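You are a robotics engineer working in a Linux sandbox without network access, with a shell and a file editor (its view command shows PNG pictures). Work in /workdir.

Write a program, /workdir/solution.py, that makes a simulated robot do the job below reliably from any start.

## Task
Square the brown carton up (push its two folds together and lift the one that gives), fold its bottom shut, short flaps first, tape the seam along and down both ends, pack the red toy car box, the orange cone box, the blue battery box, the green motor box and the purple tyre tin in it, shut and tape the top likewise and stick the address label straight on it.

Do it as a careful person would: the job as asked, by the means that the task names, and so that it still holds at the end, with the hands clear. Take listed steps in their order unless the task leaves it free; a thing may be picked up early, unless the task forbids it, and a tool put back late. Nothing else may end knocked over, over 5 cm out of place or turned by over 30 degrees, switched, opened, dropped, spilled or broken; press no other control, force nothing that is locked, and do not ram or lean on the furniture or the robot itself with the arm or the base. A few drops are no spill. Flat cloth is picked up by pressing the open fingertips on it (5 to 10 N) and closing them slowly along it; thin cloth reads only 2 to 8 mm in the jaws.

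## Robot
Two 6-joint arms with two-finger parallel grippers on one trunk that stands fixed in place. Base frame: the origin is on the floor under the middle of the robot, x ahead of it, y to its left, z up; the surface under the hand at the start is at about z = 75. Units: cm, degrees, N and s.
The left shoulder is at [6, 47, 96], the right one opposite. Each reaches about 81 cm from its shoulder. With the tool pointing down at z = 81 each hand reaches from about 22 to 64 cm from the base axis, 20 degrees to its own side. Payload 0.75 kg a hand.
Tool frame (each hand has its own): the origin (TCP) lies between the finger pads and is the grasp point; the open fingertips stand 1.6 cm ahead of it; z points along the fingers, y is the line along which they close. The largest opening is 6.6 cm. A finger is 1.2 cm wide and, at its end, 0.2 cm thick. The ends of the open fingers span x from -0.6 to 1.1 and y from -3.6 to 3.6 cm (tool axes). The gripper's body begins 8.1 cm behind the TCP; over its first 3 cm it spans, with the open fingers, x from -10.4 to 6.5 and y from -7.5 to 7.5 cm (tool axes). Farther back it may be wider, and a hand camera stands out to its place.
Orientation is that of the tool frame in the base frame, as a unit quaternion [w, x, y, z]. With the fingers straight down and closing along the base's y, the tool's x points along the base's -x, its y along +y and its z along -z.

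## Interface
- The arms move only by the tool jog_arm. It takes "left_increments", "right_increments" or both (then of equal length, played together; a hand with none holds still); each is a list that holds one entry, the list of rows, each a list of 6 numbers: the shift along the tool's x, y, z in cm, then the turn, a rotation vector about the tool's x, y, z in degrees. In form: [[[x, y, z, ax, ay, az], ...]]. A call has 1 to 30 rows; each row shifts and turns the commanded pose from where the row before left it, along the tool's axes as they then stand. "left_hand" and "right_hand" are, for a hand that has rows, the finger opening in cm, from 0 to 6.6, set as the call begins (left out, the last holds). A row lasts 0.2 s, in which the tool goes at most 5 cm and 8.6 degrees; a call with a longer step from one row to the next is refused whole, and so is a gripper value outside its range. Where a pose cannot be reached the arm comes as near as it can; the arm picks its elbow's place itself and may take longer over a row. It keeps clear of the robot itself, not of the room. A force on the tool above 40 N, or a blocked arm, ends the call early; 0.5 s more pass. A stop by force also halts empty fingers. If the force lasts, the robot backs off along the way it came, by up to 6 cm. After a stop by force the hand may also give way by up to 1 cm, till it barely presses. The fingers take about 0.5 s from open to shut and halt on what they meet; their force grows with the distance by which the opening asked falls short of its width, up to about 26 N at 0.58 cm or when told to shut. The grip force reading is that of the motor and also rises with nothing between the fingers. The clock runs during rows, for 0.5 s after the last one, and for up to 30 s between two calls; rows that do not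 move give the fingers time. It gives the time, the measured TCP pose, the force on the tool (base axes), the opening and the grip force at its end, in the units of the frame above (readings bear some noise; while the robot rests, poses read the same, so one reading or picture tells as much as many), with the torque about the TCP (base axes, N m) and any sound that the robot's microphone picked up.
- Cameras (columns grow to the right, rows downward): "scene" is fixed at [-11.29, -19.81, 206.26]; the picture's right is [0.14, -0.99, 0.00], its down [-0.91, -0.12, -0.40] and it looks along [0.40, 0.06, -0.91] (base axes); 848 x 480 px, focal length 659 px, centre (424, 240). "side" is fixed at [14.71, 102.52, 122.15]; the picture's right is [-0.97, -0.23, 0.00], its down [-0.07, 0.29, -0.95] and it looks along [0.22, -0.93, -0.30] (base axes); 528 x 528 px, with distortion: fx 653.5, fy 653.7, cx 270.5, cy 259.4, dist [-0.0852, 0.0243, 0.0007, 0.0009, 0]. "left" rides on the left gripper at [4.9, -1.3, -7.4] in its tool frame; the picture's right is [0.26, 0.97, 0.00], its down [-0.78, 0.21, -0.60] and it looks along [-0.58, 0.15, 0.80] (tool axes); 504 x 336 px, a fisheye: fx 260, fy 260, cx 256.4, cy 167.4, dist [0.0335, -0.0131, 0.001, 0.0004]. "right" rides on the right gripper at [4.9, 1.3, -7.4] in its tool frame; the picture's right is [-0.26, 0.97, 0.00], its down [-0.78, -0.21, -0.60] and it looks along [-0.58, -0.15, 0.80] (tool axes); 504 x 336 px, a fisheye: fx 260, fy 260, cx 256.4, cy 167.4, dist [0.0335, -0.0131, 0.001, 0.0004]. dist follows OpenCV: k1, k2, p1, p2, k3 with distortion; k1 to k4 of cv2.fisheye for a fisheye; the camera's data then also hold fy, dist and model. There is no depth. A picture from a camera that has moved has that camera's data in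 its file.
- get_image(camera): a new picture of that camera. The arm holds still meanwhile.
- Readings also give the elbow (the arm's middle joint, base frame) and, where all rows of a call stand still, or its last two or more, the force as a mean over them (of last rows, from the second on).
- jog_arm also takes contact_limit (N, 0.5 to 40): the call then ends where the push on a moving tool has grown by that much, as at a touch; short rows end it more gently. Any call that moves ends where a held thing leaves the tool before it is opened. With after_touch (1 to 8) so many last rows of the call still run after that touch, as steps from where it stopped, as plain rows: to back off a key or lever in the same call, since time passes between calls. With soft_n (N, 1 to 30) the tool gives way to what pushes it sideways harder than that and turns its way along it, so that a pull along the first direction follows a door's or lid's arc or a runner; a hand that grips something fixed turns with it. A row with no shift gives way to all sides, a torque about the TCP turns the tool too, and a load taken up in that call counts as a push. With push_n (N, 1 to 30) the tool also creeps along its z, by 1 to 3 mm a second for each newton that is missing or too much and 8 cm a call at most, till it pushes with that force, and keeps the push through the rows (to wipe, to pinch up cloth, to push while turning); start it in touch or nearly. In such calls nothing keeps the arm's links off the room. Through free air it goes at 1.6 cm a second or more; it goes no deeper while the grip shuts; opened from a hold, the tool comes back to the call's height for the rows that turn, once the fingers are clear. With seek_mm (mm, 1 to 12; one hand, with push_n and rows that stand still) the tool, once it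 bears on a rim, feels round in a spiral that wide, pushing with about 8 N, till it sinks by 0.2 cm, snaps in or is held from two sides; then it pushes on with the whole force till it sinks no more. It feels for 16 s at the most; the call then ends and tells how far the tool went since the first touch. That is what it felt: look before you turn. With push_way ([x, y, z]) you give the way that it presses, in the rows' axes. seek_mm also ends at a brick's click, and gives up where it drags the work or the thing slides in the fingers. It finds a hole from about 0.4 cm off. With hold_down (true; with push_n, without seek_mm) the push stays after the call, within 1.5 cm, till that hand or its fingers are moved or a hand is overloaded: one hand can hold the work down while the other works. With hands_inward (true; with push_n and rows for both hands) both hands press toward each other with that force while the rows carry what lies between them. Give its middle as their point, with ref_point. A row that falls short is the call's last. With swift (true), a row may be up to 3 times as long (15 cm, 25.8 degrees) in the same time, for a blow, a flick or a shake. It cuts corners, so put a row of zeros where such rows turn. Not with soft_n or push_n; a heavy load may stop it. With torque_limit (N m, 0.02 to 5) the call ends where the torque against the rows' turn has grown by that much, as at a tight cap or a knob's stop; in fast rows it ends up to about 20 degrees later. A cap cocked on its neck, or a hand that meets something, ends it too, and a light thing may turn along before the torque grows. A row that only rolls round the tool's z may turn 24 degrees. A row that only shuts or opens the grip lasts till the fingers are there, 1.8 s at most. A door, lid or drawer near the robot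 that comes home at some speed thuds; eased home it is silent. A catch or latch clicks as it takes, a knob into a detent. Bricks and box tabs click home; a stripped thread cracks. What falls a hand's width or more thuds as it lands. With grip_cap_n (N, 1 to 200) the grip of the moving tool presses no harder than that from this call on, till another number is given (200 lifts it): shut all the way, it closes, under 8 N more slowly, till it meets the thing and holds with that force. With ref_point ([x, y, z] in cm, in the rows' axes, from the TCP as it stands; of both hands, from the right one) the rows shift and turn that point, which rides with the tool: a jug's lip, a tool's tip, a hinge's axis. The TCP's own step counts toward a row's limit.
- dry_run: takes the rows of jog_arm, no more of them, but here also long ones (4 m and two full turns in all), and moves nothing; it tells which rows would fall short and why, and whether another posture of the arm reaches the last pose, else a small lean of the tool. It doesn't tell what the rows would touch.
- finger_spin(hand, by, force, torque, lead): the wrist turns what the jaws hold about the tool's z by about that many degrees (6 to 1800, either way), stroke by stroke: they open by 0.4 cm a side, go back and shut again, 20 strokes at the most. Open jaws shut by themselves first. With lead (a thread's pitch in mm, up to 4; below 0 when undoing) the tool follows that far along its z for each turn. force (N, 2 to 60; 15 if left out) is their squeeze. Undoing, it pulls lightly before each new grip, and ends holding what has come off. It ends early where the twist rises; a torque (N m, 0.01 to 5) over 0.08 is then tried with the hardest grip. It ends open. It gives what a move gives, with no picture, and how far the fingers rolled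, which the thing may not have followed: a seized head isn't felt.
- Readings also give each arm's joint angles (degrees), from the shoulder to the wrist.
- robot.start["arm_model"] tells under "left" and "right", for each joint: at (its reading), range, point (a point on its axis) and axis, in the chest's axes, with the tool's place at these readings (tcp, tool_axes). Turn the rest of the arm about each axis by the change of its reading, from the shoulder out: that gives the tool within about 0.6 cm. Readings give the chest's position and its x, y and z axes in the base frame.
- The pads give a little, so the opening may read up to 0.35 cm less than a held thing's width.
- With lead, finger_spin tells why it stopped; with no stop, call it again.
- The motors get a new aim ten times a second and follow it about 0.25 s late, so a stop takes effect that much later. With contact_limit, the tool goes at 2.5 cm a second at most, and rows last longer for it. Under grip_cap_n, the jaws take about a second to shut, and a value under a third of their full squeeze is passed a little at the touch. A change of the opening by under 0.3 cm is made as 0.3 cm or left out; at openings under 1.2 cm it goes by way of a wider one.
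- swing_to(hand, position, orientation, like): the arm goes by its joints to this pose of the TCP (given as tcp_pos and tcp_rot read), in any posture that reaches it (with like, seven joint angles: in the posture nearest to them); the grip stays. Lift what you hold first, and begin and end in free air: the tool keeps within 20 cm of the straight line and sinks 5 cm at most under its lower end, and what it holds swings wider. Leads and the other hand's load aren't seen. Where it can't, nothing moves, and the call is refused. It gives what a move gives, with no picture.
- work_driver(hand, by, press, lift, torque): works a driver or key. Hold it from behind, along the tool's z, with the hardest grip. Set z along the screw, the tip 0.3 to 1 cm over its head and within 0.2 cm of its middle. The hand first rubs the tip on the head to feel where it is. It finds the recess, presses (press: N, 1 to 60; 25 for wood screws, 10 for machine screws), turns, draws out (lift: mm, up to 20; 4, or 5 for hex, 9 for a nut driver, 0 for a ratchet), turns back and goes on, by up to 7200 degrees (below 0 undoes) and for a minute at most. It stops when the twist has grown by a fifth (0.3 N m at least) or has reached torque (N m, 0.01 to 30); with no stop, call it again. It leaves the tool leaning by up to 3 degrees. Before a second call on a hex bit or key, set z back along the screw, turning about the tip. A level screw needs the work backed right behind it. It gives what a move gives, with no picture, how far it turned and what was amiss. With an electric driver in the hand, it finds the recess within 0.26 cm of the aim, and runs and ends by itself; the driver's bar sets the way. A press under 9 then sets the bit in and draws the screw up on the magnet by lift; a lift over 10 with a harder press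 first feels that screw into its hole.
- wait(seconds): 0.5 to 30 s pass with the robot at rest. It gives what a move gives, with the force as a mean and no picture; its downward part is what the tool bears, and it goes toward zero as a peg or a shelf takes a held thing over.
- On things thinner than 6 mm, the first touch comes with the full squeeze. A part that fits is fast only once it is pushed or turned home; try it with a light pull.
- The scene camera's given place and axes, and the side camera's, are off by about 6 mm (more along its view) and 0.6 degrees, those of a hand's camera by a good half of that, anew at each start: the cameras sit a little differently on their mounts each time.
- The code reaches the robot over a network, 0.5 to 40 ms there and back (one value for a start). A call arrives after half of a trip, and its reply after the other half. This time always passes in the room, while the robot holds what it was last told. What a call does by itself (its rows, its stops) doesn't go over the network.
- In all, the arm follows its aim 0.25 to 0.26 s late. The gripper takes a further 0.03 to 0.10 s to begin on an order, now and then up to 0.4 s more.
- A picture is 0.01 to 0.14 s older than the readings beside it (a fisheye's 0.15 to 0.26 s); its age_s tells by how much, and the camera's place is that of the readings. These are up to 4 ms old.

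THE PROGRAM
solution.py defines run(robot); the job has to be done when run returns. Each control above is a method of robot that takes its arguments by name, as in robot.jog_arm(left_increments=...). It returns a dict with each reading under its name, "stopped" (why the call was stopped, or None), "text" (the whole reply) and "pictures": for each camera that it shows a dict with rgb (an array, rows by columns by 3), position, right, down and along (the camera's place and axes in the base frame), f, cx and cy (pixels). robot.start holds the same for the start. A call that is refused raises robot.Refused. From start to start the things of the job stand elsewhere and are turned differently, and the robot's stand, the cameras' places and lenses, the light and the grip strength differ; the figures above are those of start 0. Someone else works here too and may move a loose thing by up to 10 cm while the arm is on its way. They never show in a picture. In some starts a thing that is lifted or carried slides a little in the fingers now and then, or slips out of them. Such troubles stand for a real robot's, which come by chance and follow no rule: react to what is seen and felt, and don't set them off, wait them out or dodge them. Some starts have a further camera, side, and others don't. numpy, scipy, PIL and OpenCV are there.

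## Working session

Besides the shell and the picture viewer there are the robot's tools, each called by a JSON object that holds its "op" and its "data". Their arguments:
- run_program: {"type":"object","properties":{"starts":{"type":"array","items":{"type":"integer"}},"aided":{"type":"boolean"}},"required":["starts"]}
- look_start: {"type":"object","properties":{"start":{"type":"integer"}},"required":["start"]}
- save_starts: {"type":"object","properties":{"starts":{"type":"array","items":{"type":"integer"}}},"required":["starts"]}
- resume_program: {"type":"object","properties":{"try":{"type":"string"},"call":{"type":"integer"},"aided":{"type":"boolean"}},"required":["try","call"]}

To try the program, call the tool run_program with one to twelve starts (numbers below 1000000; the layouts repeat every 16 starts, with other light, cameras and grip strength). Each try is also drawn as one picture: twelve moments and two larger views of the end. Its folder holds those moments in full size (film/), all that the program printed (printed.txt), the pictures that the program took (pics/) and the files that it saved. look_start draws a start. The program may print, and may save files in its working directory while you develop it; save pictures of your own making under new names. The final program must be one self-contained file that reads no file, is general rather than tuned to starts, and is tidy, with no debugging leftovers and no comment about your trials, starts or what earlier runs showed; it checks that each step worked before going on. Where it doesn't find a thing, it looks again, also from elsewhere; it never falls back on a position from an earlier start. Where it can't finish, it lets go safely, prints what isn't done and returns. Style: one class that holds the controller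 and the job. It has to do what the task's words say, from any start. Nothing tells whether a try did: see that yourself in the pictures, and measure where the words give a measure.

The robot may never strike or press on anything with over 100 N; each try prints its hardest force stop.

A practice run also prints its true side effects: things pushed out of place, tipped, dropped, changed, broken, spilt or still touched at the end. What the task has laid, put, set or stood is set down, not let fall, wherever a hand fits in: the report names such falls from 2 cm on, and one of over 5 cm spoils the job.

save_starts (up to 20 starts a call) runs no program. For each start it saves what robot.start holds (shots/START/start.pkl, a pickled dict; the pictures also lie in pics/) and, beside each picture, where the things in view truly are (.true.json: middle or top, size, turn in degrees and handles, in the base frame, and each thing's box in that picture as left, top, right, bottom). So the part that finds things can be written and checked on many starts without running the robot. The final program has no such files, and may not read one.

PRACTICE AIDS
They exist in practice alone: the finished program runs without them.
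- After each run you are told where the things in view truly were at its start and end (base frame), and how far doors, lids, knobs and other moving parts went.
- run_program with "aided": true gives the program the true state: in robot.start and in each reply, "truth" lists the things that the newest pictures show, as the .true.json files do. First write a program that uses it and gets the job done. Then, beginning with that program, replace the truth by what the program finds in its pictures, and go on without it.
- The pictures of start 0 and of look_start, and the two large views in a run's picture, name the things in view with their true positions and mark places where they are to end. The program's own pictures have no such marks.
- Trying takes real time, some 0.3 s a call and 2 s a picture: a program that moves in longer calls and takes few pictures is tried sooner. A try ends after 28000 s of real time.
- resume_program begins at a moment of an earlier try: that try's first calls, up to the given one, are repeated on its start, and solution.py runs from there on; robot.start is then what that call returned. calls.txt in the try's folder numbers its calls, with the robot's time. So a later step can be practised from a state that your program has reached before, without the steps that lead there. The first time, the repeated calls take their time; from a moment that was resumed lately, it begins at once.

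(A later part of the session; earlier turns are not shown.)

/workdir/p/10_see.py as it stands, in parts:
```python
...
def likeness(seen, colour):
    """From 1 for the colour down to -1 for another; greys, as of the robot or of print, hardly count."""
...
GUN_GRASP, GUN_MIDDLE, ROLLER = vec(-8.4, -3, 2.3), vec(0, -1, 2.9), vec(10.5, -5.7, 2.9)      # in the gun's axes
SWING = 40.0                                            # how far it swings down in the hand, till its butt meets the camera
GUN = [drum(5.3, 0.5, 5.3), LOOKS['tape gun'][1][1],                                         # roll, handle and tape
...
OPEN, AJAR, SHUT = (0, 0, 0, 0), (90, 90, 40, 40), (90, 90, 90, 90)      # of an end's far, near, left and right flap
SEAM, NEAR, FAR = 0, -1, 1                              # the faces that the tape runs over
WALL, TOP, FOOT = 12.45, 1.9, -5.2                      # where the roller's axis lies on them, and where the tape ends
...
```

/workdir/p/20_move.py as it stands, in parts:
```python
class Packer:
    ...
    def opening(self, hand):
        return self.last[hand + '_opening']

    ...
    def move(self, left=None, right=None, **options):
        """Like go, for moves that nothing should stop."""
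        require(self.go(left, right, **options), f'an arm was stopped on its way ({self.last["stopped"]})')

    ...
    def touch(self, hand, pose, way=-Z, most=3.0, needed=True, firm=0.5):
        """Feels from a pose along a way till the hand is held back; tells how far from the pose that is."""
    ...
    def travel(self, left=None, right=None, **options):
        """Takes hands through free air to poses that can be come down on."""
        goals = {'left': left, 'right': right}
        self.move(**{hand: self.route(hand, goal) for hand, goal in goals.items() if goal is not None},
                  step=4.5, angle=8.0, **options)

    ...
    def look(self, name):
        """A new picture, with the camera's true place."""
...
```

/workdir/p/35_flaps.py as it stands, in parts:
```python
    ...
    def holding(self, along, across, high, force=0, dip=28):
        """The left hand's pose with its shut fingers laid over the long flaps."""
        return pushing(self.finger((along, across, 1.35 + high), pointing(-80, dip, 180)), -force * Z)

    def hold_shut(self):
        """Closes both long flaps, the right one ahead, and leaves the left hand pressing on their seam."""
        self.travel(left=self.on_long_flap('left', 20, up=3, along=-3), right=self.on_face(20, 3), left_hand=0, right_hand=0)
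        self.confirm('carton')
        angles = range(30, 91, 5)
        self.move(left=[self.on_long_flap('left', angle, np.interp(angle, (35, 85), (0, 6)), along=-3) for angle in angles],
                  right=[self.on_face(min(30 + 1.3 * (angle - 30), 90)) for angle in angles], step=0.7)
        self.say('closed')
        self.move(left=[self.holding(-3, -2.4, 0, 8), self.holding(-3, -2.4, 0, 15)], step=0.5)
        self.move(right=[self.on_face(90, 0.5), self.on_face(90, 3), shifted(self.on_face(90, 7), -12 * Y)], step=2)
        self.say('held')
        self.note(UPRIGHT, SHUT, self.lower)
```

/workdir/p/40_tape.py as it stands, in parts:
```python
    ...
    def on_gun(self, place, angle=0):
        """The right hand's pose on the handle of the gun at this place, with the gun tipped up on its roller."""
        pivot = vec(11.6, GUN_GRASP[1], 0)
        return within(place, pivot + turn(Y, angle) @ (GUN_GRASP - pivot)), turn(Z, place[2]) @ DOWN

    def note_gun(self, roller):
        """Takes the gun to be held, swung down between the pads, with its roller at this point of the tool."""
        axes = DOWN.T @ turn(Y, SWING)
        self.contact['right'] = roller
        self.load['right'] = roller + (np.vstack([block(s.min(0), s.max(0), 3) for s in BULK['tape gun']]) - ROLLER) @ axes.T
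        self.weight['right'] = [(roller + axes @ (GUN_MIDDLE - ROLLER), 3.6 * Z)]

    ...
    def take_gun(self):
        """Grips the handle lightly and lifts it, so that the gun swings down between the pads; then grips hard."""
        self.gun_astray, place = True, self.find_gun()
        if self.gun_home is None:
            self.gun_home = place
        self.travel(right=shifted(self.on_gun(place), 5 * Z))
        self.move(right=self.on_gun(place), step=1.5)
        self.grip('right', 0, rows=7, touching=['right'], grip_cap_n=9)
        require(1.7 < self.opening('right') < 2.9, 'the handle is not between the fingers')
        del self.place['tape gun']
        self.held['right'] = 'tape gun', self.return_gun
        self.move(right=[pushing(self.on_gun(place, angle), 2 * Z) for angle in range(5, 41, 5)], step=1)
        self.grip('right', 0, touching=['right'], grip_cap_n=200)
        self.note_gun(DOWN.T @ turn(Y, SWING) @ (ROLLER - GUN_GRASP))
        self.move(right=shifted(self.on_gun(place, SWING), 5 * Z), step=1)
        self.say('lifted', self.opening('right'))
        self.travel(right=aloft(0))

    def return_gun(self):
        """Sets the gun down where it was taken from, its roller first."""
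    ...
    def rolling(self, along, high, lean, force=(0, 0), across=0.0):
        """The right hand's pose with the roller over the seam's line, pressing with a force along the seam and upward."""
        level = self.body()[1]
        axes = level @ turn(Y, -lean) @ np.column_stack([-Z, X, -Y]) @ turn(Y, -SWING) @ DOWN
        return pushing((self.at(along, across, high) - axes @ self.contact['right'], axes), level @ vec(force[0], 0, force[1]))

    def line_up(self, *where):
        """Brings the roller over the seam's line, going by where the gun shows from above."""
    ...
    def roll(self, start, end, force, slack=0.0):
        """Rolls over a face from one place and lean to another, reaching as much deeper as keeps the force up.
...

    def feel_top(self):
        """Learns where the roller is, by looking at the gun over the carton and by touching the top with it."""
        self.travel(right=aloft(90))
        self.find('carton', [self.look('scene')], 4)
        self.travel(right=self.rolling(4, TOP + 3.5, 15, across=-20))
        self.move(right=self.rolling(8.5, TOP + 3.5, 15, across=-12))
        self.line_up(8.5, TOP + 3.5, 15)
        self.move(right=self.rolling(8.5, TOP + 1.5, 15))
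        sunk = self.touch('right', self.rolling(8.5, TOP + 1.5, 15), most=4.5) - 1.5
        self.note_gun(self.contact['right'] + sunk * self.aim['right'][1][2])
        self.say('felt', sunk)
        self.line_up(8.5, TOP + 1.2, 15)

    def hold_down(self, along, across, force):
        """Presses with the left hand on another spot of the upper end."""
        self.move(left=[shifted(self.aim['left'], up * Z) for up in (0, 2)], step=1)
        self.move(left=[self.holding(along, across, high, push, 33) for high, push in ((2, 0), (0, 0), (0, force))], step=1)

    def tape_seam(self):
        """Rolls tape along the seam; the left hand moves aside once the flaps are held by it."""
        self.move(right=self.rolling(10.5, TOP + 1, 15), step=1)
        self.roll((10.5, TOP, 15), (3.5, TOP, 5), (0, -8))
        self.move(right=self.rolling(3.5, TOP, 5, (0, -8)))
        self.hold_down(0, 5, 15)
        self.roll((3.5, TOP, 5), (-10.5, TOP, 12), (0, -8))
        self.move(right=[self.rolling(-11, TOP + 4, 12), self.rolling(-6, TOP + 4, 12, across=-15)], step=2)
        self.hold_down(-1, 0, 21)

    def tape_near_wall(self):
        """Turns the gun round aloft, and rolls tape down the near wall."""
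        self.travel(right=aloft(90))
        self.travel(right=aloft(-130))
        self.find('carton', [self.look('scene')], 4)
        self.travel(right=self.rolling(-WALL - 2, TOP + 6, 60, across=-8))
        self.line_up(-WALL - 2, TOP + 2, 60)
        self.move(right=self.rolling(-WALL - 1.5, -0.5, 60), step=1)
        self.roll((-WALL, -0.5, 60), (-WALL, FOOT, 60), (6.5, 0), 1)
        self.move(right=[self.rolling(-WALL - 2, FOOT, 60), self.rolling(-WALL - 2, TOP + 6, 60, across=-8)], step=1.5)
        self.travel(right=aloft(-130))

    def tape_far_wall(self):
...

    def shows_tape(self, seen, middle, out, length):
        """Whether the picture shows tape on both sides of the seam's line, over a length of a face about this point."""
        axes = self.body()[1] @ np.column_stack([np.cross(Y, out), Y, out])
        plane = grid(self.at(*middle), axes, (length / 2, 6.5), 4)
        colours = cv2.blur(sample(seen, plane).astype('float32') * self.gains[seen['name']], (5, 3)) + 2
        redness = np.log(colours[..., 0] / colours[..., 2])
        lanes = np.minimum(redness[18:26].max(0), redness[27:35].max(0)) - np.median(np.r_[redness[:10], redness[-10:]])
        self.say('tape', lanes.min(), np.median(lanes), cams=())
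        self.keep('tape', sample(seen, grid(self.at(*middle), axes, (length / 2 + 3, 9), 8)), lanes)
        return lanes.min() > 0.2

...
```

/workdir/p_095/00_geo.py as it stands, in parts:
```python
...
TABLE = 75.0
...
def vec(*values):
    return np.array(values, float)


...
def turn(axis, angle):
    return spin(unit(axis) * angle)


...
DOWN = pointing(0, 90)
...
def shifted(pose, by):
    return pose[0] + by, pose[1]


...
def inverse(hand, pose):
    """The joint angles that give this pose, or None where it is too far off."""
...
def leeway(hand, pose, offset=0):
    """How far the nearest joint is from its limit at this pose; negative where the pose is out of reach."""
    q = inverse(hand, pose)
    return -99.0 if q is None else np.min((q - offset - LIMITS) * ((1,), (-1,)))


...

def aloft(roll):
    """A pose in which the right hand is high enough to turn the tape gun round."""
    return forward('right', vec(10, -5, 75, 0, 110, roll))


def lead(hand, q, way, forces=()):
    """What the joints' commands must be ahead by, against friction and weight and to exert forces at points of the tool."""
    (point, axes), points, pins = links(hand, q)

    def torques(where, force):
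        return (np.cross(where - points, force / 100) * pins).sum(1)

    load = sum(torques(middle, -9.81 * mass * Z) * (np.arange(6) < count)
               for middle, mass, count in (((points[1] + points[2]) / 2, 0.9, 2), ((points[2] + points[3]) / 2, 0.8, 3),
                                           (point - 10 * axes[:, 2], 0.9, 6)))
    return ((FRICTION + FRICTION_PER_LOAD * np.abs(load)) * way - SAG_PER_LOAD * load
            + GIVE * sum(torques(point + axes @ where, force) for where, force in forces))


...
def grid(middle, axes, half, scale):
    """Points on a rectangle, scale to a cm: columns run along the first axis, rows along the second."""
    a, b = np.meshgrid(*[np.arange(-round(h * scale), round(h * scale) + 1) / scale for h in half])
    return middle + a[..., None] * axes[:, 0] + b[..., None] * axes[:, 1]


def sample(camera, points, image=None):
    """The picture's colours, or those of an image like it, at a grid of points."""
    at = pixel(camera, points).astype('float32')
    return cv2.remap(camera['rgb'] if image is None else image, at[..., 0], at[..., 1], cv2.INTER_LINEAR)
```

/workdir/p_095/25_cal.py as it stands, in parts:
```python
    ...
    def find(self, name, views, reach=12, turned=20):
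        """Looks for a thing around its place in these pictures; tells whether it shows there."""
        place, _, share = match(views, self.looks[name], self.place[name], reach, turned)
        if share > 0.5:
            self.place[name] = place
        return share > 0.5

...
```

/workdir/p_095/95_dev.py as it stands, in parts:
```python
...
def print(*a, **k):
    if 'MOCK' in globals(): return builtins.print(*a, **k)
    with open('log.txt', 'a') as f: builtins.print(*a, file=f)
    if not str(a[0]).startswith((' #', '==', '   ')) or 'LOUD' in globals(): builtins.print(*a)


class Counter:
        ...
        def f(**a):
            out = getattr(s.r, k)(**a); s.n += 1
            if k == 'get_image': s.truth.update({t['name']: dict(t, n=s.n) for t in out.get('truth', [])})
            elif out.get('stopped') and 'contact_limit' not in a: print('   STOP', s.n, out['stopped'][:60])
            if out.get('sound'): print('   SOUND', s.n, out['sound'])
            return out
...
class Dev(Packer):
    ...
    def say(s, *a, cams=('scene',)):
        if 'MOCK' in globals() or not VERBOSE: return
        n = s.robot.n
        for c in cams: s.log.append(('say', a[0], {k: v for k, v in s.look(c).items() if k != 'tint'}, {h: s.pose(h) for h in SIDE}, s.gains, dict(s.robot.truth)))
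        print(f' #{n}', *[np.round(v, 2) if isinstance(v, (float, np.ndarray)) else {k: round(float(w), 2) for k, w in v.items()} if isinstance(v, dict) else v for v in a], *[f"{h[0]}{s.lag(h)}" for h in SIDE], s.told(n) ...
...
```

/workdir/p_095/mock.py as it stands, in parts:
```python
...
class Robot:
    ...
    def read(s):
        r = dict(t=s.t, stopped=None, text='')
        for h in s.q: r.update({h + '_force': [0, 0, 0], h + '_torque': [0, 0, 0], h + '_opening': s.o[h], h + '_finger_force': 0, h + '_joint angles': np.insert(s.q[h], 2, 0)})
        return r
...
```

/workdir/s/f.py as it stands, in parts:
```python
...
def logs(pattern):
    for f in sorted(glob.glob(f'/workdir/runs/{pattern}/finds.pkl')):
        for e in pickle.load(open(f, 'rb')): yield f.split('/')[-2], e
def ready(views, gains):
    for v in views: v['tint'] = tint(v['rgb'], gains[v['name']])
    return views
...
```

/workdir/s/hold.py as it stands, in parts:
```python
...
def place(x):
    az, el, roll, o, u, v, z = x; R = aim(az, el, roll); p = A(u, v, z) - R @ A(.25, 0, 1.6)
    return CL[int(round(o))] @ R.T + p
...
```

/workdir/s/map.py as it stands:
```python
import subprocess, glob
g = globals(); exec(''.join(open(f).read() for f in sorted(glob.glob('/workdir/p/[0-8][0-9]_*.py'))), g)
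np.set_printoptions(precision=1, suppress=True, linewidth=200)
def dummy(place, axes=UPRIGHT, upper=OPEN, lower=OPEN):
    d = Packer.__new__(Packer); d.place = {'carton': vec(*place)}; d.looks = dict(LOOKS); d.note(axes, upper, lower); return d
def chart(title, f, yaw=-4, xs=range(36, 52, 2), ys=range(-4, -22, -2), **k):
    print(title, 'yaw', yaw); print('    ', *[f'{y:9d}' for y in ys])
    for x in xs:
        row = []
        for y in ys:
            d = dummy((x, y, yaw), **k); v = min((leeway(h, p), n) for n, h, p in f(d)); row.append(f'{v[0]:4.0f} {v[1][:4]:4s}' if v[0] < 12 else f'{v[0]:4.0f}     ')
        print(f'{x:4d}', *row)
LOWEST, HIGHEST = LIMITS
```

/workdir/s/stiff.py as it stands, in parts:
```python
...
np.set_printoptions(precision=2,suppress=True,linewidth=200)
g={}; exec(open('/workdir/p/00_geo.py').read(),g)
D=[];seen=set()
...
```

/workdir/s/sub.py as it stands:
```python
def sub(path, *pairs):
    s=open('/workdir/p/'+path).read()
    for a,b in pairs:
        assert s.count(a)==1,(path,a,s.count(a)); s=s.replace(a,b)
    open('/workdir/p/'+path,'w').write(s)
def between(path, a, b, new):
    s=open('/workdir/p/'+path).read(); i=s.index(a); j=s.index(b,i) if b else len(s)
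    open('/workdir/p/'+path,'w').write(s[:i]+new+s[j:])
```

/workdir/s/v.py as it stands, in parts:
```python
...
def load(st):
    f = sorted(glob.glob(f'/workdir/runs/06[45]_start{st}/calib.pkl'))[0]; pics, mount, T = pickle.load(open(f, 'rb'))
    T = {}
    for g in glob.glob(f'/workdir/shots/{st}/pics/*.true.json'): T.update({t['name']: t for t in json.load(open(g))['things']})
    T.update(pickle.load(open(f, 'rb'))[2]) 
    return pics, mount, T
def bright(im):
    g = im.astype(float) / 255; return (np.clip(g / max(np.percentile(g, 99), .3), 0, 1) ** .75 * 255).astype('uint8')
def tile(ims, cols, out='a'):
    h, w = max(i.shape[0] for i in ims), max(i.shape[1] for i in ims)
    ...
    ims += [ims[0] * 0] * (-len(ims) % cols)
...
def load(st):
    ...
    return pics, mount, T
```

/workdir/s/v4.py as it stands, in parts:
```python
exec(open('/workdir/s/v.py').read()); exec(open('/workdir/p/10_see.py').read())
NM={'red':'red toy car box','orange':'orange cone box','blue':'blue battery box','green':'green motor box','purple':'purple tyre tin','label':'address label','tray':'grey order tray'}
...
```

```bash
cd /workdir && cat s/l && cut -c1-290 runs/099_start8/log.txt | head -40
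```

```text
#!/bin/bash
# l RUN N [WIDTH]: last N log lines, short
tail -n ${2:-8} /workdir/runs/$1*/log.txt | sed -E 's/ (bb|fb|lb|rb)=90//g; s/  +/ /g; s/\[ /[/g; s/ \]/]/g; s/-0\. /0 /g; s/ t90//' | cut -c1-${3:-150}
from 095_start8/state_148.pkl
 #152 confirm 0.09 0.5148926 l[ 0.  -0.1  0.3] r[-0.1 -0.1  0.2]  
 #153 closed l[-0.3  0.1 -0.5] r[ 0.1 -0.1 -0.5] C[39.7, -3.5, 87.6] 165.0 t90 bb=90 fb=88 lb=90 lw=89 rb=90 rw=89 
 #156 held l[-0.2  0.1 -0.7] r[ 0.1  0.1 -0.1] C[39.7, -3.6, 87.6] 165.0 t90 bb=90 fb=88 lb=90 lw=89 rb=90 rw=89 
 #161 found tape gun [ 41.9 -40.6 -11.3] 0.0 
 #167 lifted 2.23 l[-0.1  0.2 -0.7] r[ 0.3  0.  -0. ] C[39.7, -3.6, 87.6] 165.0 t90 bb=90 fb=88 lb=90 lw=89 rb=90 rw=89 roller[ 24.8 -32.5  -9. ] lean [51.9  2.3] swing 38.3 off[-0.3 -0.1 -0.4]
 #171 found carton [ 38.1 -11.1 -15.1] 0.1 C[39.7, -3.6, 87.6] 165.0 t90 bb=90 fb=88 lb=90 lw=89 rb=90 rw=89
 #175 sighted [-1.  -0.5] 0.4273062 l[-0.1  0.2 -0.7] r[-0.3 -0.   0.3] C[39.7, -3.6, 87.6] 165.0 t90 bb=90 fb=88 lb=90 rb=90 rw=89 roller[ 7.2 -0.5  5.5] lean [13.  -1.2] swing 38.5 off[-0.1 -1.1 -0.4]
 #182 felt -0.23 l[-0.2  0.1 -0.7] r[0.3 0.4 0.5] C[39.7, -3.6, 87.6] 165.0 t90 bb=90 fb=90 lb=90 rb=90 rw=89 roller[7.5 0.6 2. ] lean [13.3 -1. ] swing 38.1 off[ 0.5 -1.2 -0.1]
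 #185 sighted [-0.9  0.2] 0.42348343 l[-0.2  0.1 -0.7] r[0.1 0.3 0.1] C[39.7, -3.6, 87.6] 165.0 t90 bb=90 fb=88 lb=90 rb=90 rw=89 roller[7.4 0.5 3.4] lean [13.3 -1.1] swing 38.2 off[ 0.5 -1.1 -0.2]
 #192 pressed 0.12 l[-0.2  0.1 -0.7] r[-0.2 -0.1 -0. ] C[39.7, -3.8, 87.6] 165.0 t90 bb=90 bt=2 fb=90 lb=90 rb=90 rw=89 roller[ 9.3 -0.1  1.9] lean [13.3 -2.4] swing 37.6 off[ 0.3 -0.9 -0.2]
 #196 rolled [0.1 0.1 0.1 0.1 0.1 0.2] -0.07 18.9 l[-0.2  0.1 -0.7] r[-0.3 -0.4 -0.1] C[39.7, -3.8, 87.6] 165.0 t90 bb=90 bt=2 fb=90 rb=90 rw=89 roller[ 2.1 -0.6  1.9] lean [ 2.8 -3.1] swing 37.3 off[ 0.1 -1.2 -0.3]
 #205 pressed 0.42 l[ 0.1  0.2 -0.7] r[-0.2  0.2 -0. ] C[39.7, -3.8, 87.6] 165.0 t90 bb=90 fb=90 rb=90 rw=89 roller[ 1.6 -1.6  1.9] lean [ 0.8 -7.3] swing 32.3 off[-0.6 -1.6 -1.7]
 #212 rolled [0.3 0.4 0.4 0.5 1.1 2.  2.  2.  2. ] 0.16 19.1 l[ 0.1  0.3 -0.7] r[-0.6 -0.7 -1.4] C[39.7, -3.6, 87.6] 165.0 t90 bb=90 fb=90 ft=1 lb=90 rb=90 rw=89 roller[-12.7  -8.9   1.7] lean [  7.5 -30.7] swing 11.5 off[-2.9 -1.2 -8.3]
   STOP 219 stopped in row 28 (right hand): the held thing left the tool
While taping its bottom: an arm was stopped on its way (stopped in row 28 (right hand): the held thing left the tool; the commanded pose is now the measured one)
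 #234 fallen [ 51.5  -9.7 167.   -6.8 -99.7] [  43.1  -16.   371.3 -106.8 -112.9] 17.385216 0.6332115 G[27.9, -10.2, 106.7] -89.0 t60 h[[26.2, -4.8, 114.3]] l[ 0.1  0.1 -0.1] r[0.  0.  0.4]  
   STOP 235 stopped in row 22 (right hand): the force on the tool passed
While taping its bottom: an arm was stopped on its way (stopped in row 22 (right hand): the force on the tool passed its limit at 54 N (the readings are from after the stop); the commanded pose is now the measured one)
 #251 fallen [ 51.7  -8.7 167.7  -6.9 -99.3] [ 45.2  -8.9   2.5  61.6 101.4] 9.402673 0.65101117 G[27.9, -10.2, 106.7] -89.0 t60 h[[26.2, -4.8, 114.3]] l[-0.1  0.1  0.1] r[ 0.1 -0.1  0.2]  
 #255 butt 1.02 l[-0.1  0.1  0.1] r[-0.1  0.1 -0.4] C[39.7, -2.8, 87.6] 167.0 t90 bb=90 fb=90 lb=90 lw=89 rb=90 rw=89 
While taping its bottom: the handle is not between the fingers
 #272 fallen [  51.5   -8.7  171.3  -23.8 -100.3] [  43.5  -15.    15.2 -107.6 -118.6] 15.56862 0.6316976 G[27.9, -10.2, 106.7] -89.0 t60 h[[26.2, -4.8, 114.3]] l[ 0.1  0.1 -0. ] r[0.2 0.1 0.3]  
   STOP 273 stopped in row 22 (right hand): the force on the tool passed
While taping its bottom: an arm was stopped on its way (stopped in row 22 (right hand): the force on the tool passed its limit at 56 N (the readings are from after the stop); the commanded pose is now the measured one)
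 #289 fallen [ 51.9  -7.2 168.8  -7.2 -99.6] [ 44.1 -13.6 -12.8 -53.3 -81.4] 23.133343 0.8311051 G[27.9, -10.2, 106.7] -89.0 t60 h[[26.2, -4.8, 114.3]] l[ 0.   0.1 -0.1] r[ 0.2 -0.1  0.2]  
   STOP 290 stopped in row 16 (right hand): the force on the tool passed
While taping its bottom: an arm was stopped on its way (stopped in row 16 (right hand): the force on the tool passed its limit at 53 N (the readings are from after the stop); the commanded pose is now the measured one)
FAIL taping its bottom 290
```

```bash
cd /workdir && cat s/f.py s/g7.py; python - <<'E'
import pickle
L=pickle.load(open('runs/099_start8/finds.pkl','rb'))
print([(i,e[0],e[1] if isinstance(e[1],str) else '') for i,e in enumerate(L)])
E
```

```text
import pickle, time
exec(open('/workdir/s/map.py').read())
exec(open('/workdir/s/v.py').read().split("def bright")[1].join(["def bright", ""]).split("TOP =")[0])
def logs(pattern):
    for f in sorted(glob.glob(f'/workdir/runs/{pattern}/finds.pkl')):
        for e in pickle.load(open(f, 'rb')): yield f.split('/')[-2], e
def ready(views, gains):
    for v in views: v['tint'] = tint(v['rgb'], gains[v['name']])
    return views
def draw(seen, solids, colour=None, pad=25):
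    im = bright(seen['rgb']) if colour is None else np.dstack([((likeness(seen, colour) + 1) * 127).astype('uint8')] * 3)
    P = pixel(seen, np.vstack(solids)); lo = np.maximum(P.min(0) - pad, 0).astype(int); hi = np.minimum(P.max(0) + pad, im.shape[1::-1]).astype(int)
    k = 330 / max(hi - lo); im = cv2.resize(np.ascontiguousarray(im[lo[1]:hi[1], lo[0]:hi[0]]), None, fx=k, fy=k, interpolation=cv2.INTER_CUBIC)
    for s in solids:
        if len(s) == 4: s = np.vstack([np.linspace(s[i], s[j], 8) for i, j in ((0, 1), (1, 3), (3, 2), (2, 0))]); p = pixel(seen, s)
        else: p = cv2.convexHull(pixel(seen, s).astype('float32'))[:, 0]
        cv2.polylines(im, [np.round(((p - lo + .5) * k - .5) * 8).astype('int32')], True, (0, 255, 255), 1, cv2.LINE_AA, 3)
    return im
exec(open('/workdir/s/f.py').read())
import sys
x0,y0,x1,y1=map(int,sys.argv[3].split(',')); k=float(sys.argv[4])
ims=[cv2.putText(cv2.resize(bright(e[2]['rgb'])[y0:y1,x0:x1],None,fx=k,fy=k,interpolation=cv2.INTER_CUBIC),e[1],(3,14),0,.5,(0,255,255)) for run,e in logs(sys.argv[1]) if e[0]=='say' and e[2]['name']==sys.argv[2]]
ims=[ims[int(i)] for i in sys.argv[5:]] or ims
tile(ims,max(1,1400//ims[0].shape[1]))
[(0, 'say', 'closed'), (1, 'say', 'held'), (2, 'tape gun', ''), (3, 'say', 'lifted'), (4, 'carton', ''), (5, 'say', 'sighted'), (6, 'say', 'felt'), (7, 'say', 'sighted'), (8, 'say', 'pressed'), (9, 'say', 'rolled'), (10, 'say', 'pressed'), (11, 'say', 'rolled'), (12, 'fallen', ''), (13, 'fallen', ''), (14, 'say', 'butt'), (15, 'fallen', ''), (16, 'fallen', '')]
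```

View /workdir/runs/099_start8/film.png

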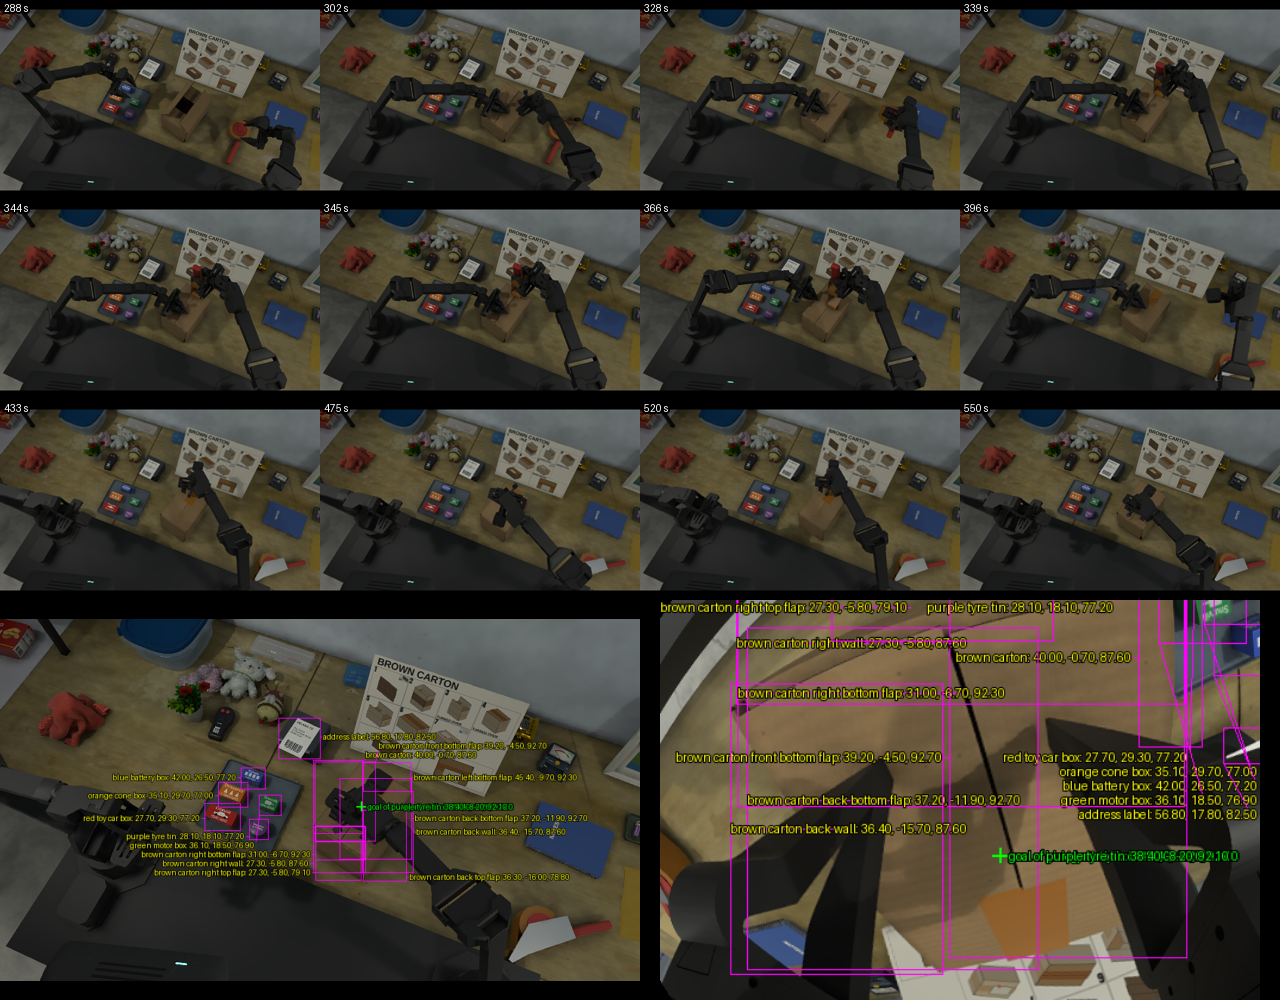

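```bash
cd /workdir && python s/g7.py 099_start8 scene 400,130,660,350 1.75 3 4 6 7 8 9
```

```text
(no output)
```

View /workdir/v/a.png

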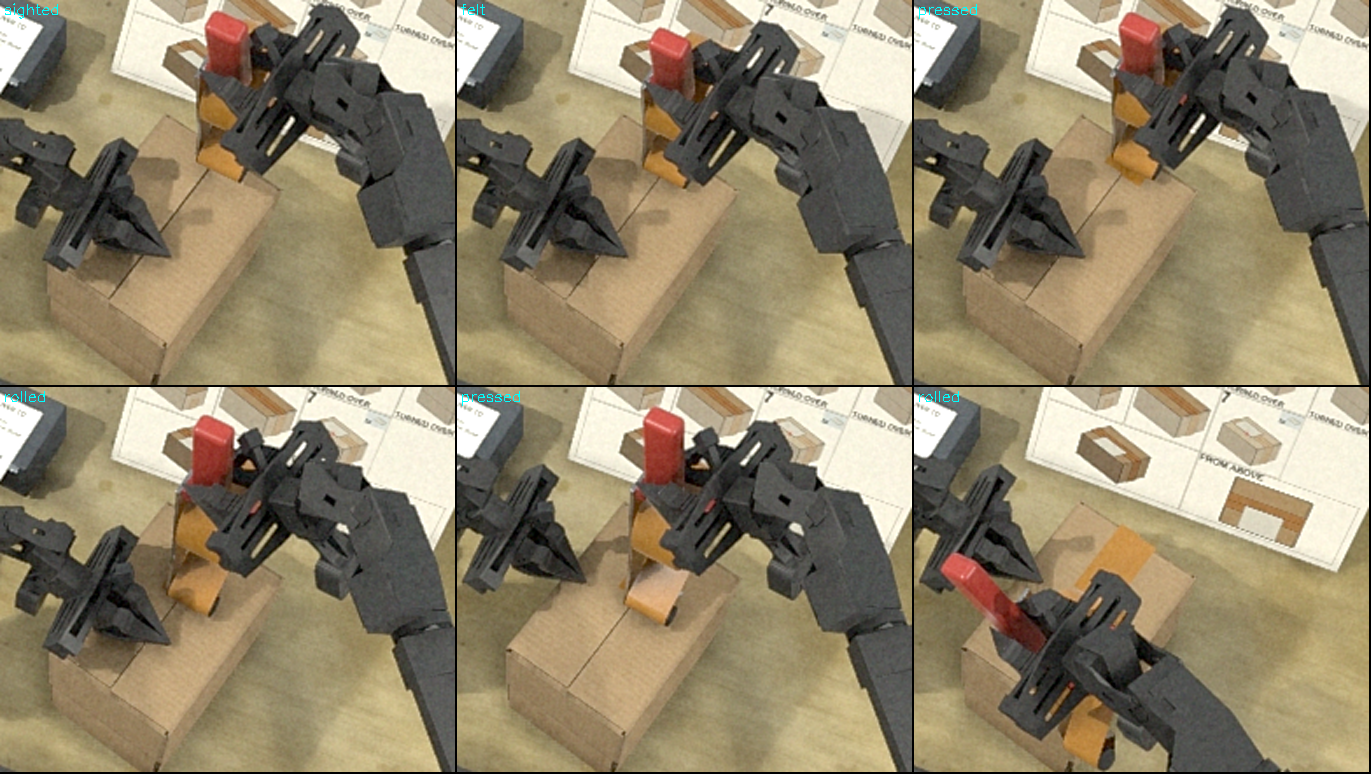

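```bash
cd /workdir && for r in runs/08[7-9]*/ runs/09*/; do n=$(grep -c "STOP.*left the tool" $r/log.txt 2>/dev/null); [ "$n" != "0" ] && { echo $r; grep -B1 "STOP.*left the tool" $r/log.txt | sed -E 's/ l\[.*//' | cut -c1-90 | tr '\n' '|'; echo; }; done 2>/dev/null; echo; for r in runs/089*/; do echo -n "$r "; grep -o "^ #[0-9]* [a-z ]*\|lean \[[^]]*\] swing [0-9.]*" $r/log.txt | grep -B1 "^lean" | grep -v "^--" | paste - - | head -9 | sed -E 's/^ #[0-9]+ //; s/lean \[ *[-0-9.]+ +/ /; s/\] swing /\//; s/\s+/ /g' | tr '\n' '|'; echo; done
```

```text
runs/087_start2/
 #518 gripped red box 3.86|   STOP 520 stopped in row 4 (right hand): the held thing left the tool;|
runs/089_start4/
 #339 gripped red box right 61 3.82|   STOP 342 stopped in row 8 (right hand): the held thing left the tool;|
runs/089_start6/
 #353 gripped orange box left 61 4.11|   STOP 356 stopped in row 8 (left hand): the held thing left the tool; |
runs/089_start7/
 #218 taped|   STOP 221 stopped in row 6 (right hand): the held thing left the tool;|--| #778 found carton [ 40.1 -12.6 -13.5] 0.3 C[42.0, -4.7, 80.2] -14.0 t90 bt=90 ft=87 lb=90|   STOP 779 stopped in row 14 (right hand): the held thing left the tool|
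runs/090_start4/

runs/095_start0/
 #446 found tape gun [ 48.2 -50.8  -8.6] 0.1 |   STOP 450 stopped in row 9 (right hand): the held thing left the tool;|
runs/099_start8/
 #212 rolled [0.3 0.4 0.4 0.5 1.1 2.  2.  2.  2. ] 0.16 19.1|   STOP 219 stopped in row 28 (right hand): the held thing left the tool|

runs/089_start0/ lifted 3.3/43.5|sighted 1.5/43.5|sighted 0.8/43.9|felt 1. /44.2|sighted 0.1/43.6|far wall 0.5/44.1|far edge 0.6/44.4|top l 0.2/44.5|shifted l 0.1/44.4|
runs/089_start1/ lifted 1.6/43.9|sighted 3.2/45.0|sighted 3.2/44.9|felt 3.9/44.6|sighted 3.4/44.4|far wall 1.9/43.8|far edge 2.5/44.5|top l 2.2/44.5|shifted l 2.7/45.0|
runs/089_start2/ lifted 11.5/43.6|sighted 2.1/43.8|sighted 0.9/43.3|sighted -0.9/44.0|felt -2.8/44.0|sighted -3.3/43.6|sighted -6. /43.3|sighted -11. /43.6|laid l 17.3/|
runs/089_start3/ lifted 15.3/39.9|sighted -1.4/40.4|sighted 0.6/40.4|felt 0.6/39.8|sighted 1.2/40.5|sighted -0.1/40.0|far wall 0.4/40.2|far edge 0.2/40.0|top l 0.5/40.6|
runs/089_start4/ lifted 24. /42.9|sighted 1.5/43.1|sighted 2.7/43.0|felt 3.4/43.3|sighted 2.8/42.9|sighted 2.7/43.0|far wall 2.9/42.8|far edge 3.2/43.2|top l 2.7/42.8|
runs/089_start5/ lifted 6.8/43.7|sighted 2.6/44.7|sighted 4.4/44.8|felt 4.6/44.4|sighted 3.9/44.2|sighted 3.9/44.7|far wall 3./43.8|far edge 3.6/44.5|top l 2.8/43.8|
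runs/089_start6/ lifted 1.5/42.9|sighted 1.4/43.2|sighted 2.2/43.0|felt 2.8/42.8|sighted 2.8/43.4|sighted 1.3/42.6|far wall 1.2/42.8|far edge 1.5/43.1|top l 0.8/42.8|
runs/089_start7/ lifted 2.3/42.0|sighted 0. /41.9|sighted 3. /42.2|felt 4.5/42.0|sighted 3.8/41.7|far wall 0.5/41.7|far edge 1. /42.0|top l 1. /42.1|shifted l 1. /42.1|
```

```bash
cd /workdir && grep -B14 "STOP.*left the tool" runs/089_start7/log.txt | sed -E 's/ l\[[^]]*\] r\[[^]]*\]//; s/C\[.*t90//; s/ [bflr][bwt]=-?[0-9]+//g' | cut -c1-130; sed -n '/^21[6-9] \|^22[0-2] \|^77[0-9] /p' runs/089_start7/calls.txt | tr '\n' ';'; echo; sed -n '/^21[2-9] /p' runs/099_start8/calls.txt | tr '\n' ';'; python - <<'E'
exec(open('s/map.py').read())
print(np.round(aloft(0)[0]))
import inspect
print(open('s/map.py').read()[:1500])
E
```

```text
 #172 sighted [-0.8 -0.2 38.6] 0.6433825  roller[8.1 0.5 5.3] lean [14.3  0. ] swing 41.9 off[0.2 0.3 0.9]
 #175 sighted [-0.1  0.2 38.4] 0.6219885  roller[8.8 0.9 4.8] lean [13.4  3. ] swing 42.2 off[0.1 0.3 0.7]
 #181 felt -0.51  roller[8.9 0.8 2.2] lean [14.4  4.5] swing 42.0 off[0.5 0.6 0.4]
 #184 sighted [ 0.4 -0.  41. ] 0.6014096  roller[8.8 0.5 3.4] lean [14.   3.8] swing 41.7 off[0.4 0.1 0.2]
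 #188 far wall [-0.2, -0.79, -0.19] 2.18  roller[13.   0.4 -4.7] lean [5.6 0.5] swing 41.7 off[0.4 1.  0.2]
 #190 far edge [-0.16, -0.65, -0.04] 2.21  roller[12.8  0.3 -0.2] lean [12.7  1. ] swing 42.0 off[0.4 1.2 0.4]
 #193 top  roller[4.2 0.3 2. ] lean [5.5 1. ] swing 42.1 off[0.5 0.3 0.5]
 #195 shifted  roller[4.  0.2 2. ] lean [5.5 1. ] swing 42.1 off[0.4 0.4 0.4]
 #197 near edge  roller[-9.6  0.1  2. ] lean [12.7  0.8] swing 41.8 off[0.2 0.4 0.4]
 #205 sighted [ 0.3 -0.7 40.1] 0.7686093  roller[-14.1   0.8   4.1] lean [58.9  1.8] swing 42.8 off[ 1.  -0.2  1. ]
 #208 sighted [ 0.  -0.2 39.5] 0.7712149  roller[-14.6   1.3   3.9] lean [58.8  2.3] swing 42.6 off[ 1.1 -0.1  1. ]
 #212 near wall [0.27, 0.85, 0.27] 2.18  roller[-12.7   1.4  -0.8] lean [56.9  3.4] swing 43.2 off[ 1.3 -1.   1. ]
 #214 near foot [0.15, 0.79, -0.08] 2.21  roller[-12.6   1.5  -5. ] lean [56.9  3.4] swing 43.2 off[ 1.4 -1.1  1. ]
 #218 taped  roller[ -6.8 -20.1   9. ] lean [-37.1  19. ] swing 46.7 off[ 1.3 -0.7  1.9]
   STOP 221 stopped in row 6 (right hand): the held thing left the tool;
--
 #736 left 85  
 #745 found carton [ 39.7 -12.4 -12.6] 1.0 
 #745 square [ 39.8 -12.3 -14.   92.5] 1430.7 0.9878072  
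 #748 right 40  
 #750 right 85  
== 13 folding its top shut #752 t=1129
 #758 found carton [ 39.9 -12.4 -13.1] 0.2 
 #758 square [ 39.9 -12.4 -13.2  90.4] 1333.05 0.9880717  
 #761 confirm 0.05 0.11  
 #762 closed  
 #765 held  
 #770 found tape gun [ 37.7 -44.8  -3.5] 1.4 
 #776 lifted 2.18  roller[ 19.7 -35.8  -2. ] lean [49.   5.4] swing 40.9 off[-0.8 -0.2 -0.2]
 #778 found carton [ 40.1 -12.6 -13.5] 0.3 
   STOP 779 stopped in row 14 (right hand): the held thing left the tool
216 383.1 s jog_arm;217 388.7 s jog_arm;218 391.9 s jog_arm;219 391.9 s get_image;220 396.6 s jog_arm;221 398.8 s jog_arm;222 400.4 s wait;770 1162.9 s get_image;771 1166.4 s jog_arm;772 1167.7 s jog_arm;773 1169.8 s jog_arm;774 1173.5 s jog_arm;775 1174.8 s jog_arm;776 1176.5 s jog_arm;777 1176.5 s get_image;778 1176.6 s get_image;779 1180.4 s jog_arm;
212 374.9 s jog_arm;213 374.9 s get_image;214 376.3 s jog_arm;215 379.1 s jog_arm;216 381.0 s jog_arm;217 384.6 s jog_arm;218 387.4 s jog_arm;219 394.0 s jog_arm;[ 37. -42. 117.]
import subprocess, glob
g = globals(); exec(''.join(open(f).read() for f in sorted(glob.glob('/workdir/p/[0-8][0-9]_*.py'))), g)
np.set_printoptions(precision=1, suppress=True, linewidth=200)
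def dummy(place, axes=UPRIGHT, upper=OPEN, lower=OPEN):
    d = Packer.__new__(Packer); d.place = {'carton': vec(*place)}; d.looks = dict(LOOKS); d.note(axes, upper, lower); return d
def chart(title, f, yaw=-4, xs=range(36, 52, 2), ys=range(-4, -22, -2), **k):
    print(title, 'yaw', yaw); print('    ', *[f'{y:9d}' for y in ys])
    for x in xs:
        row = []
        for y in ys:
            d = dummy((x, y, yaw), **k); v = min((leeway(h, p), n) for n, h, p in f(d)); row.append(f'{v[0]:4.0f} {v[1][:4]:4s}' if v[0] < 12 else f'{v[0]:4.0f}     ')
        print(f'{x:4d}', *row)
LOWEST, HIGHEST = LIMITS
```

```bash
cd /workdir && cat s/g13.py; cat > /tmp/a.py <<'E'
exec(open('/workdir/s/f.py').read())
L=[e for r,e in logs('099_start8') if e[0]=='fallen']
e=L[0]; views=ready(e[2],e[3]); v=views[0]
plane=grid(vec(40,-25,TABLE+3),np.eye(3),(40,60),4)
a=sample(v,plane,bright(v['rgb'])); b=np.dstack([((sample(v,plane,likeness(v,'amber'))+1)*127).astype('uint8')]*3); c=np.dstack([((sample(v,plane,likeness(v,'red'))+1)*127).astype('uint8')]*3)
for im in (a,b,c):
    for x in range(0,81,20): cv2.putText(im,str(x),(x*4-8,12),0,.4,(0,255,255))
    for y in range(-80,36,20): cv2.putText(im,str(y),(2,(y+85)*4),0,.4,(0,255,255))
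tile([a,b,c],3)
E
python /tmp/a.py
```

```text
exec(open('/workdir/s/f.py').read())
import sys
ims=[]
for run,e in logs(sys.argv[1]):
    if e[0]!='fallen': continue
    _,at,views,gains,T,_=e; ready(views,gains); m,A=gun_pose(at); t=T.get('red tape gun',{})
    print(at, 'handle', m+A@vec(-12.7,-3,2.9), t.get('handles'), t.get('tilt'))
    for v in views:
        for c in (None,'amber'): ims.append(cv2.resize(draw(v,gun_solids(at),c),None,fx=.65,fy=.65,interpolation=cv2.INTER_AREA))
tile(ims[-int(sys.argv[2]) if len(sys.argv)>2 else 0:],6)
```

View /workdir/v/a.png

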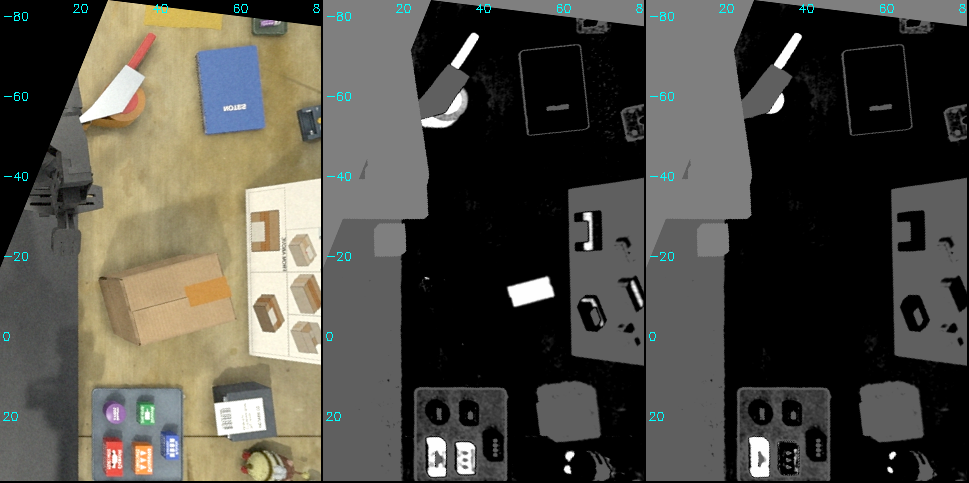

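```bash
cd /workdir && cat > /tmp/e.py <<'E'
exec(open('s/sub.py').read())
sub('10_see.py', ("SWING = 40.0 ", "SWING = 38.5 "))
between('00_geo.py', "def aloft(roll)", "def lead(", "")
sub('35_flaps.py', ("self.holding(-3, -2.4, 0, 15)]", "self.holding(-3, -2.4, 0, 21)]"))
sub('40_tape.py', ("    def note_gun(self", '''    def aloft(self, direction):
        """The right hand's pose beside the carton in which the gun can be turned round, with its head in this direction."""
        return vec(np.clip(self.place['table'][0] + 19, 40, 50), -49, 102), turn(Z, direction) @ DOWN

    def note_gun(self'''),
    ("        self.say('lifted', self.opening('right'))\n        self.travel(right=aloft(0))\n", "        self.say('lifted', self.opening('right'))\n        self.travel(right=self.aloft(0))\n"),
    ("        self.travel(right=aloft(0))\n        self.move(right=shifted(self.on_gun(self.gun_home, SWING), 6 * Z))", "        self.travel(right=self.aloft(0))\n        self.move(right=shifted(self.on_gun(self.gun_home, SWING), 6 * Z))"),
    ('''pressing with a force along the seam and upward."""''', '''pressing with a force along the seam and upward.

        The gun leans a little sideways, so that pressing swings it against its stop.
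        """'''),
    ("@ turn(Y, -SWING) @ DOWN\n        return pushing", "@ turn(Y, 3.5 - SWING) @ DOWN\n        return pushing"))
between('40_tape.py', "    def feel_top(self", "    def shows_tape", '''    def feel_top(self):
        """Learns where the roller is, by looking at the gun over the carton and by touching the top with it."""
        self.travel(right=self.aloft(-60))
        self.find('carton', [self.look('scene')], 4)
        self.travel(right=self.rolling(4, TOP + 3.5, 15, across=-20))
        self.move(right=self.rolling(8.5, TOP + 3.5, 15, across=-12))
        self.line_up(8.5, TOP + 3.5, 15)
        self.move(right=self.rolling(8.5, TOP + 1.5, 15))
        sunk = self.touch('right', self.rolling(8.5, TOP + 1.5, 15), most=4.5) - 1.5
        self.note_gun(self.contact['right'] + sunk * self.aim['right'][1][2])
        self.say('felt', sunk)
        self.line_up(8.5, TOP + 1.2, 15)

    def hold_down(self, along, across, force):
        """Presses with the left hand on another spot of the upper end."""
        self.move(left=[shifted(self.aim['left'], up * Z) for up in (0, 2)]
                  + [self.holding(along, across, high, push, 33) for high, push in ((2, 0), (0, 0), (0, force))], step=1)

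    def tape_near_wall(self):
        """Turns the gun round, and rolls tape down the near wall."""
        self.travel(right=self.aloft(130))
        self.find('carton', [self.look('scene')], 4)
        self.travel(right=self.rolling(-WALL - 2, TOP + 4, 60, across=-8))
        self.line_up(-WALL - 2, TOP + 2, 60)
        self.move(right=self.rolling(-WALL - 1.5, -0.5, 60), step=1)
        self.roll((-WALL, -0.5, 60), (-WALL, FOOT, 60), (6.5, 0), 1)
        self.move(right=[self.rolling(-WALL - 2, FOOT, 60), self.rolling(-WALL - 2, TOP + 4, 60, across=-8)], step=1.5)
        self.travel(right=self.aloft(130))

    def tape_seam(self):
        """Rolls tape along the seam; the left hand moves aside once the tape holds the flaps."""
        self.move(right=self.rolling(10.5, TOP + 1, 15), step=1)
        self.roll((10.5, TOP, 15), (4, TOP, 8), (0, -7.5))
        self.hold_down(0, 5, 15)
        self.roll((4, TOP, 8), (-10.5, TOP, 12), (0, -7.5))
        self.move(right=[self.rolling(-10.5, TOP + 2, 12, across=-2), self.rolling(8.5, TOP + 2, 15, across=-2)], step=2)
        self.hold_down(-1, 0, 21)
        self.line_up(8.5, TOP + 1.2, 15)

    def tape_far_wall(self):
        """Rolls tape up the far wall, with the gun as upright as the arm's reach allows."""
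        lean = max((0, 4, 8, 12), key=lambda lean: min(leeway('right', self.rolling(WALL + 1.5, FOOT, lean)), 14))
        self.move(right=[self.rolling(WALL + 1.5, TOP + 1.2, 20), self.rolling(WALL + 1.5, FOOT, lean)], step=1.5)
        self.roll((WALL, FOOT, lean), (WALL, -0.3, lean + 5), (-6.5, 0), 3.5)
        self.move(right=[self.rolling(WALL + 1.5, 0, 15), self.rolling(WALL + 1, TOP + 2.5, 20),
                         self.rolling(4, TOP + 2.5, 15, across=-20)], step=1.5)

    def tape(self, faces):
        """Tapes these faces while the left hand holds the carton; the far wall, which strains the grip, comes last."""
        if SEAM in faces:
            self.hold_shut()
        else:
            self.travel(left=self.holding(-1, 0, 3, dip=33), left_hand=0)
            self.hold_down(-1, 0, 21)
        self.take_gun()
        if NEAR in faces:
            self.tape_near_wall()
        if faces != [NEAR]:
            self.feel_top()
            if SEAM in faces:
                self.tape_seam()
            self.tape_far_wall()
        self.move(left=[self.holding(-1, 0, 0, dip=33), self.holding(-1, 4, 5, dip=33)], step=1)
        self.return_gun()

''')
E
python /tmp/e.py; cat > /tmp/b.py <<'E'
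exec(open('/workdir/s/f.py').read())
d=dummy((41,-13,-13),upper=SHUT); d.place['table']=vec(22,0,0); d.contact={'right':DOWN.T @ turn(Y, SWING) @ (ROLLER - GUN_GRASP)}
for n,p in (('home',d.on_gun(vec(48,-48,0),SWING)),*[(a,d.aloft(a)) for a in (130,0,-60)],('near',d.rolling(-WALL-2,TOP+4,60,across=-8)),('near2',d.rolling(-WALL,FOOT,60)),('side',d.rolling(4,TOP+3.5,15,across=-20)),('top',d.rolling(8.5,TOP,15))): print(n,p[0],inverse('right',p))
E
python /tmp/b.py
```

```text
home [ 45.4 -51.   89.3] [ -5.8  14.4 104.1   0.   61.5  -5.8]
130 [ 41. -49. 102.] [  -3.3   -1.1   99.     0.    82.1 -133.3]
0 [ 41. -49. 102.] [-3.3 -1.1 99.   0.  82.1 -3.3]
-60 [ 41. -49. 102.] [-3.3 -1.1 99.  -0.  82.1 56.7]
near [ 10.4 -14.7 110.1] [ 115.9  -25.8  134.8  -79.6   66.3 -140.8]
near2 [14.1 -7.4 99. ] [ 101.5   -1.   136.5 -103.1   54.3 -110.2]
side [ 38.  -33.4 116.8] [ -3.8 -19.5 106.5  54.1  75.7  85.5]
top [ 46.9 -14.9 113.3] [ 26.    4.4  87.7  45.7  49.4 102.7]
```

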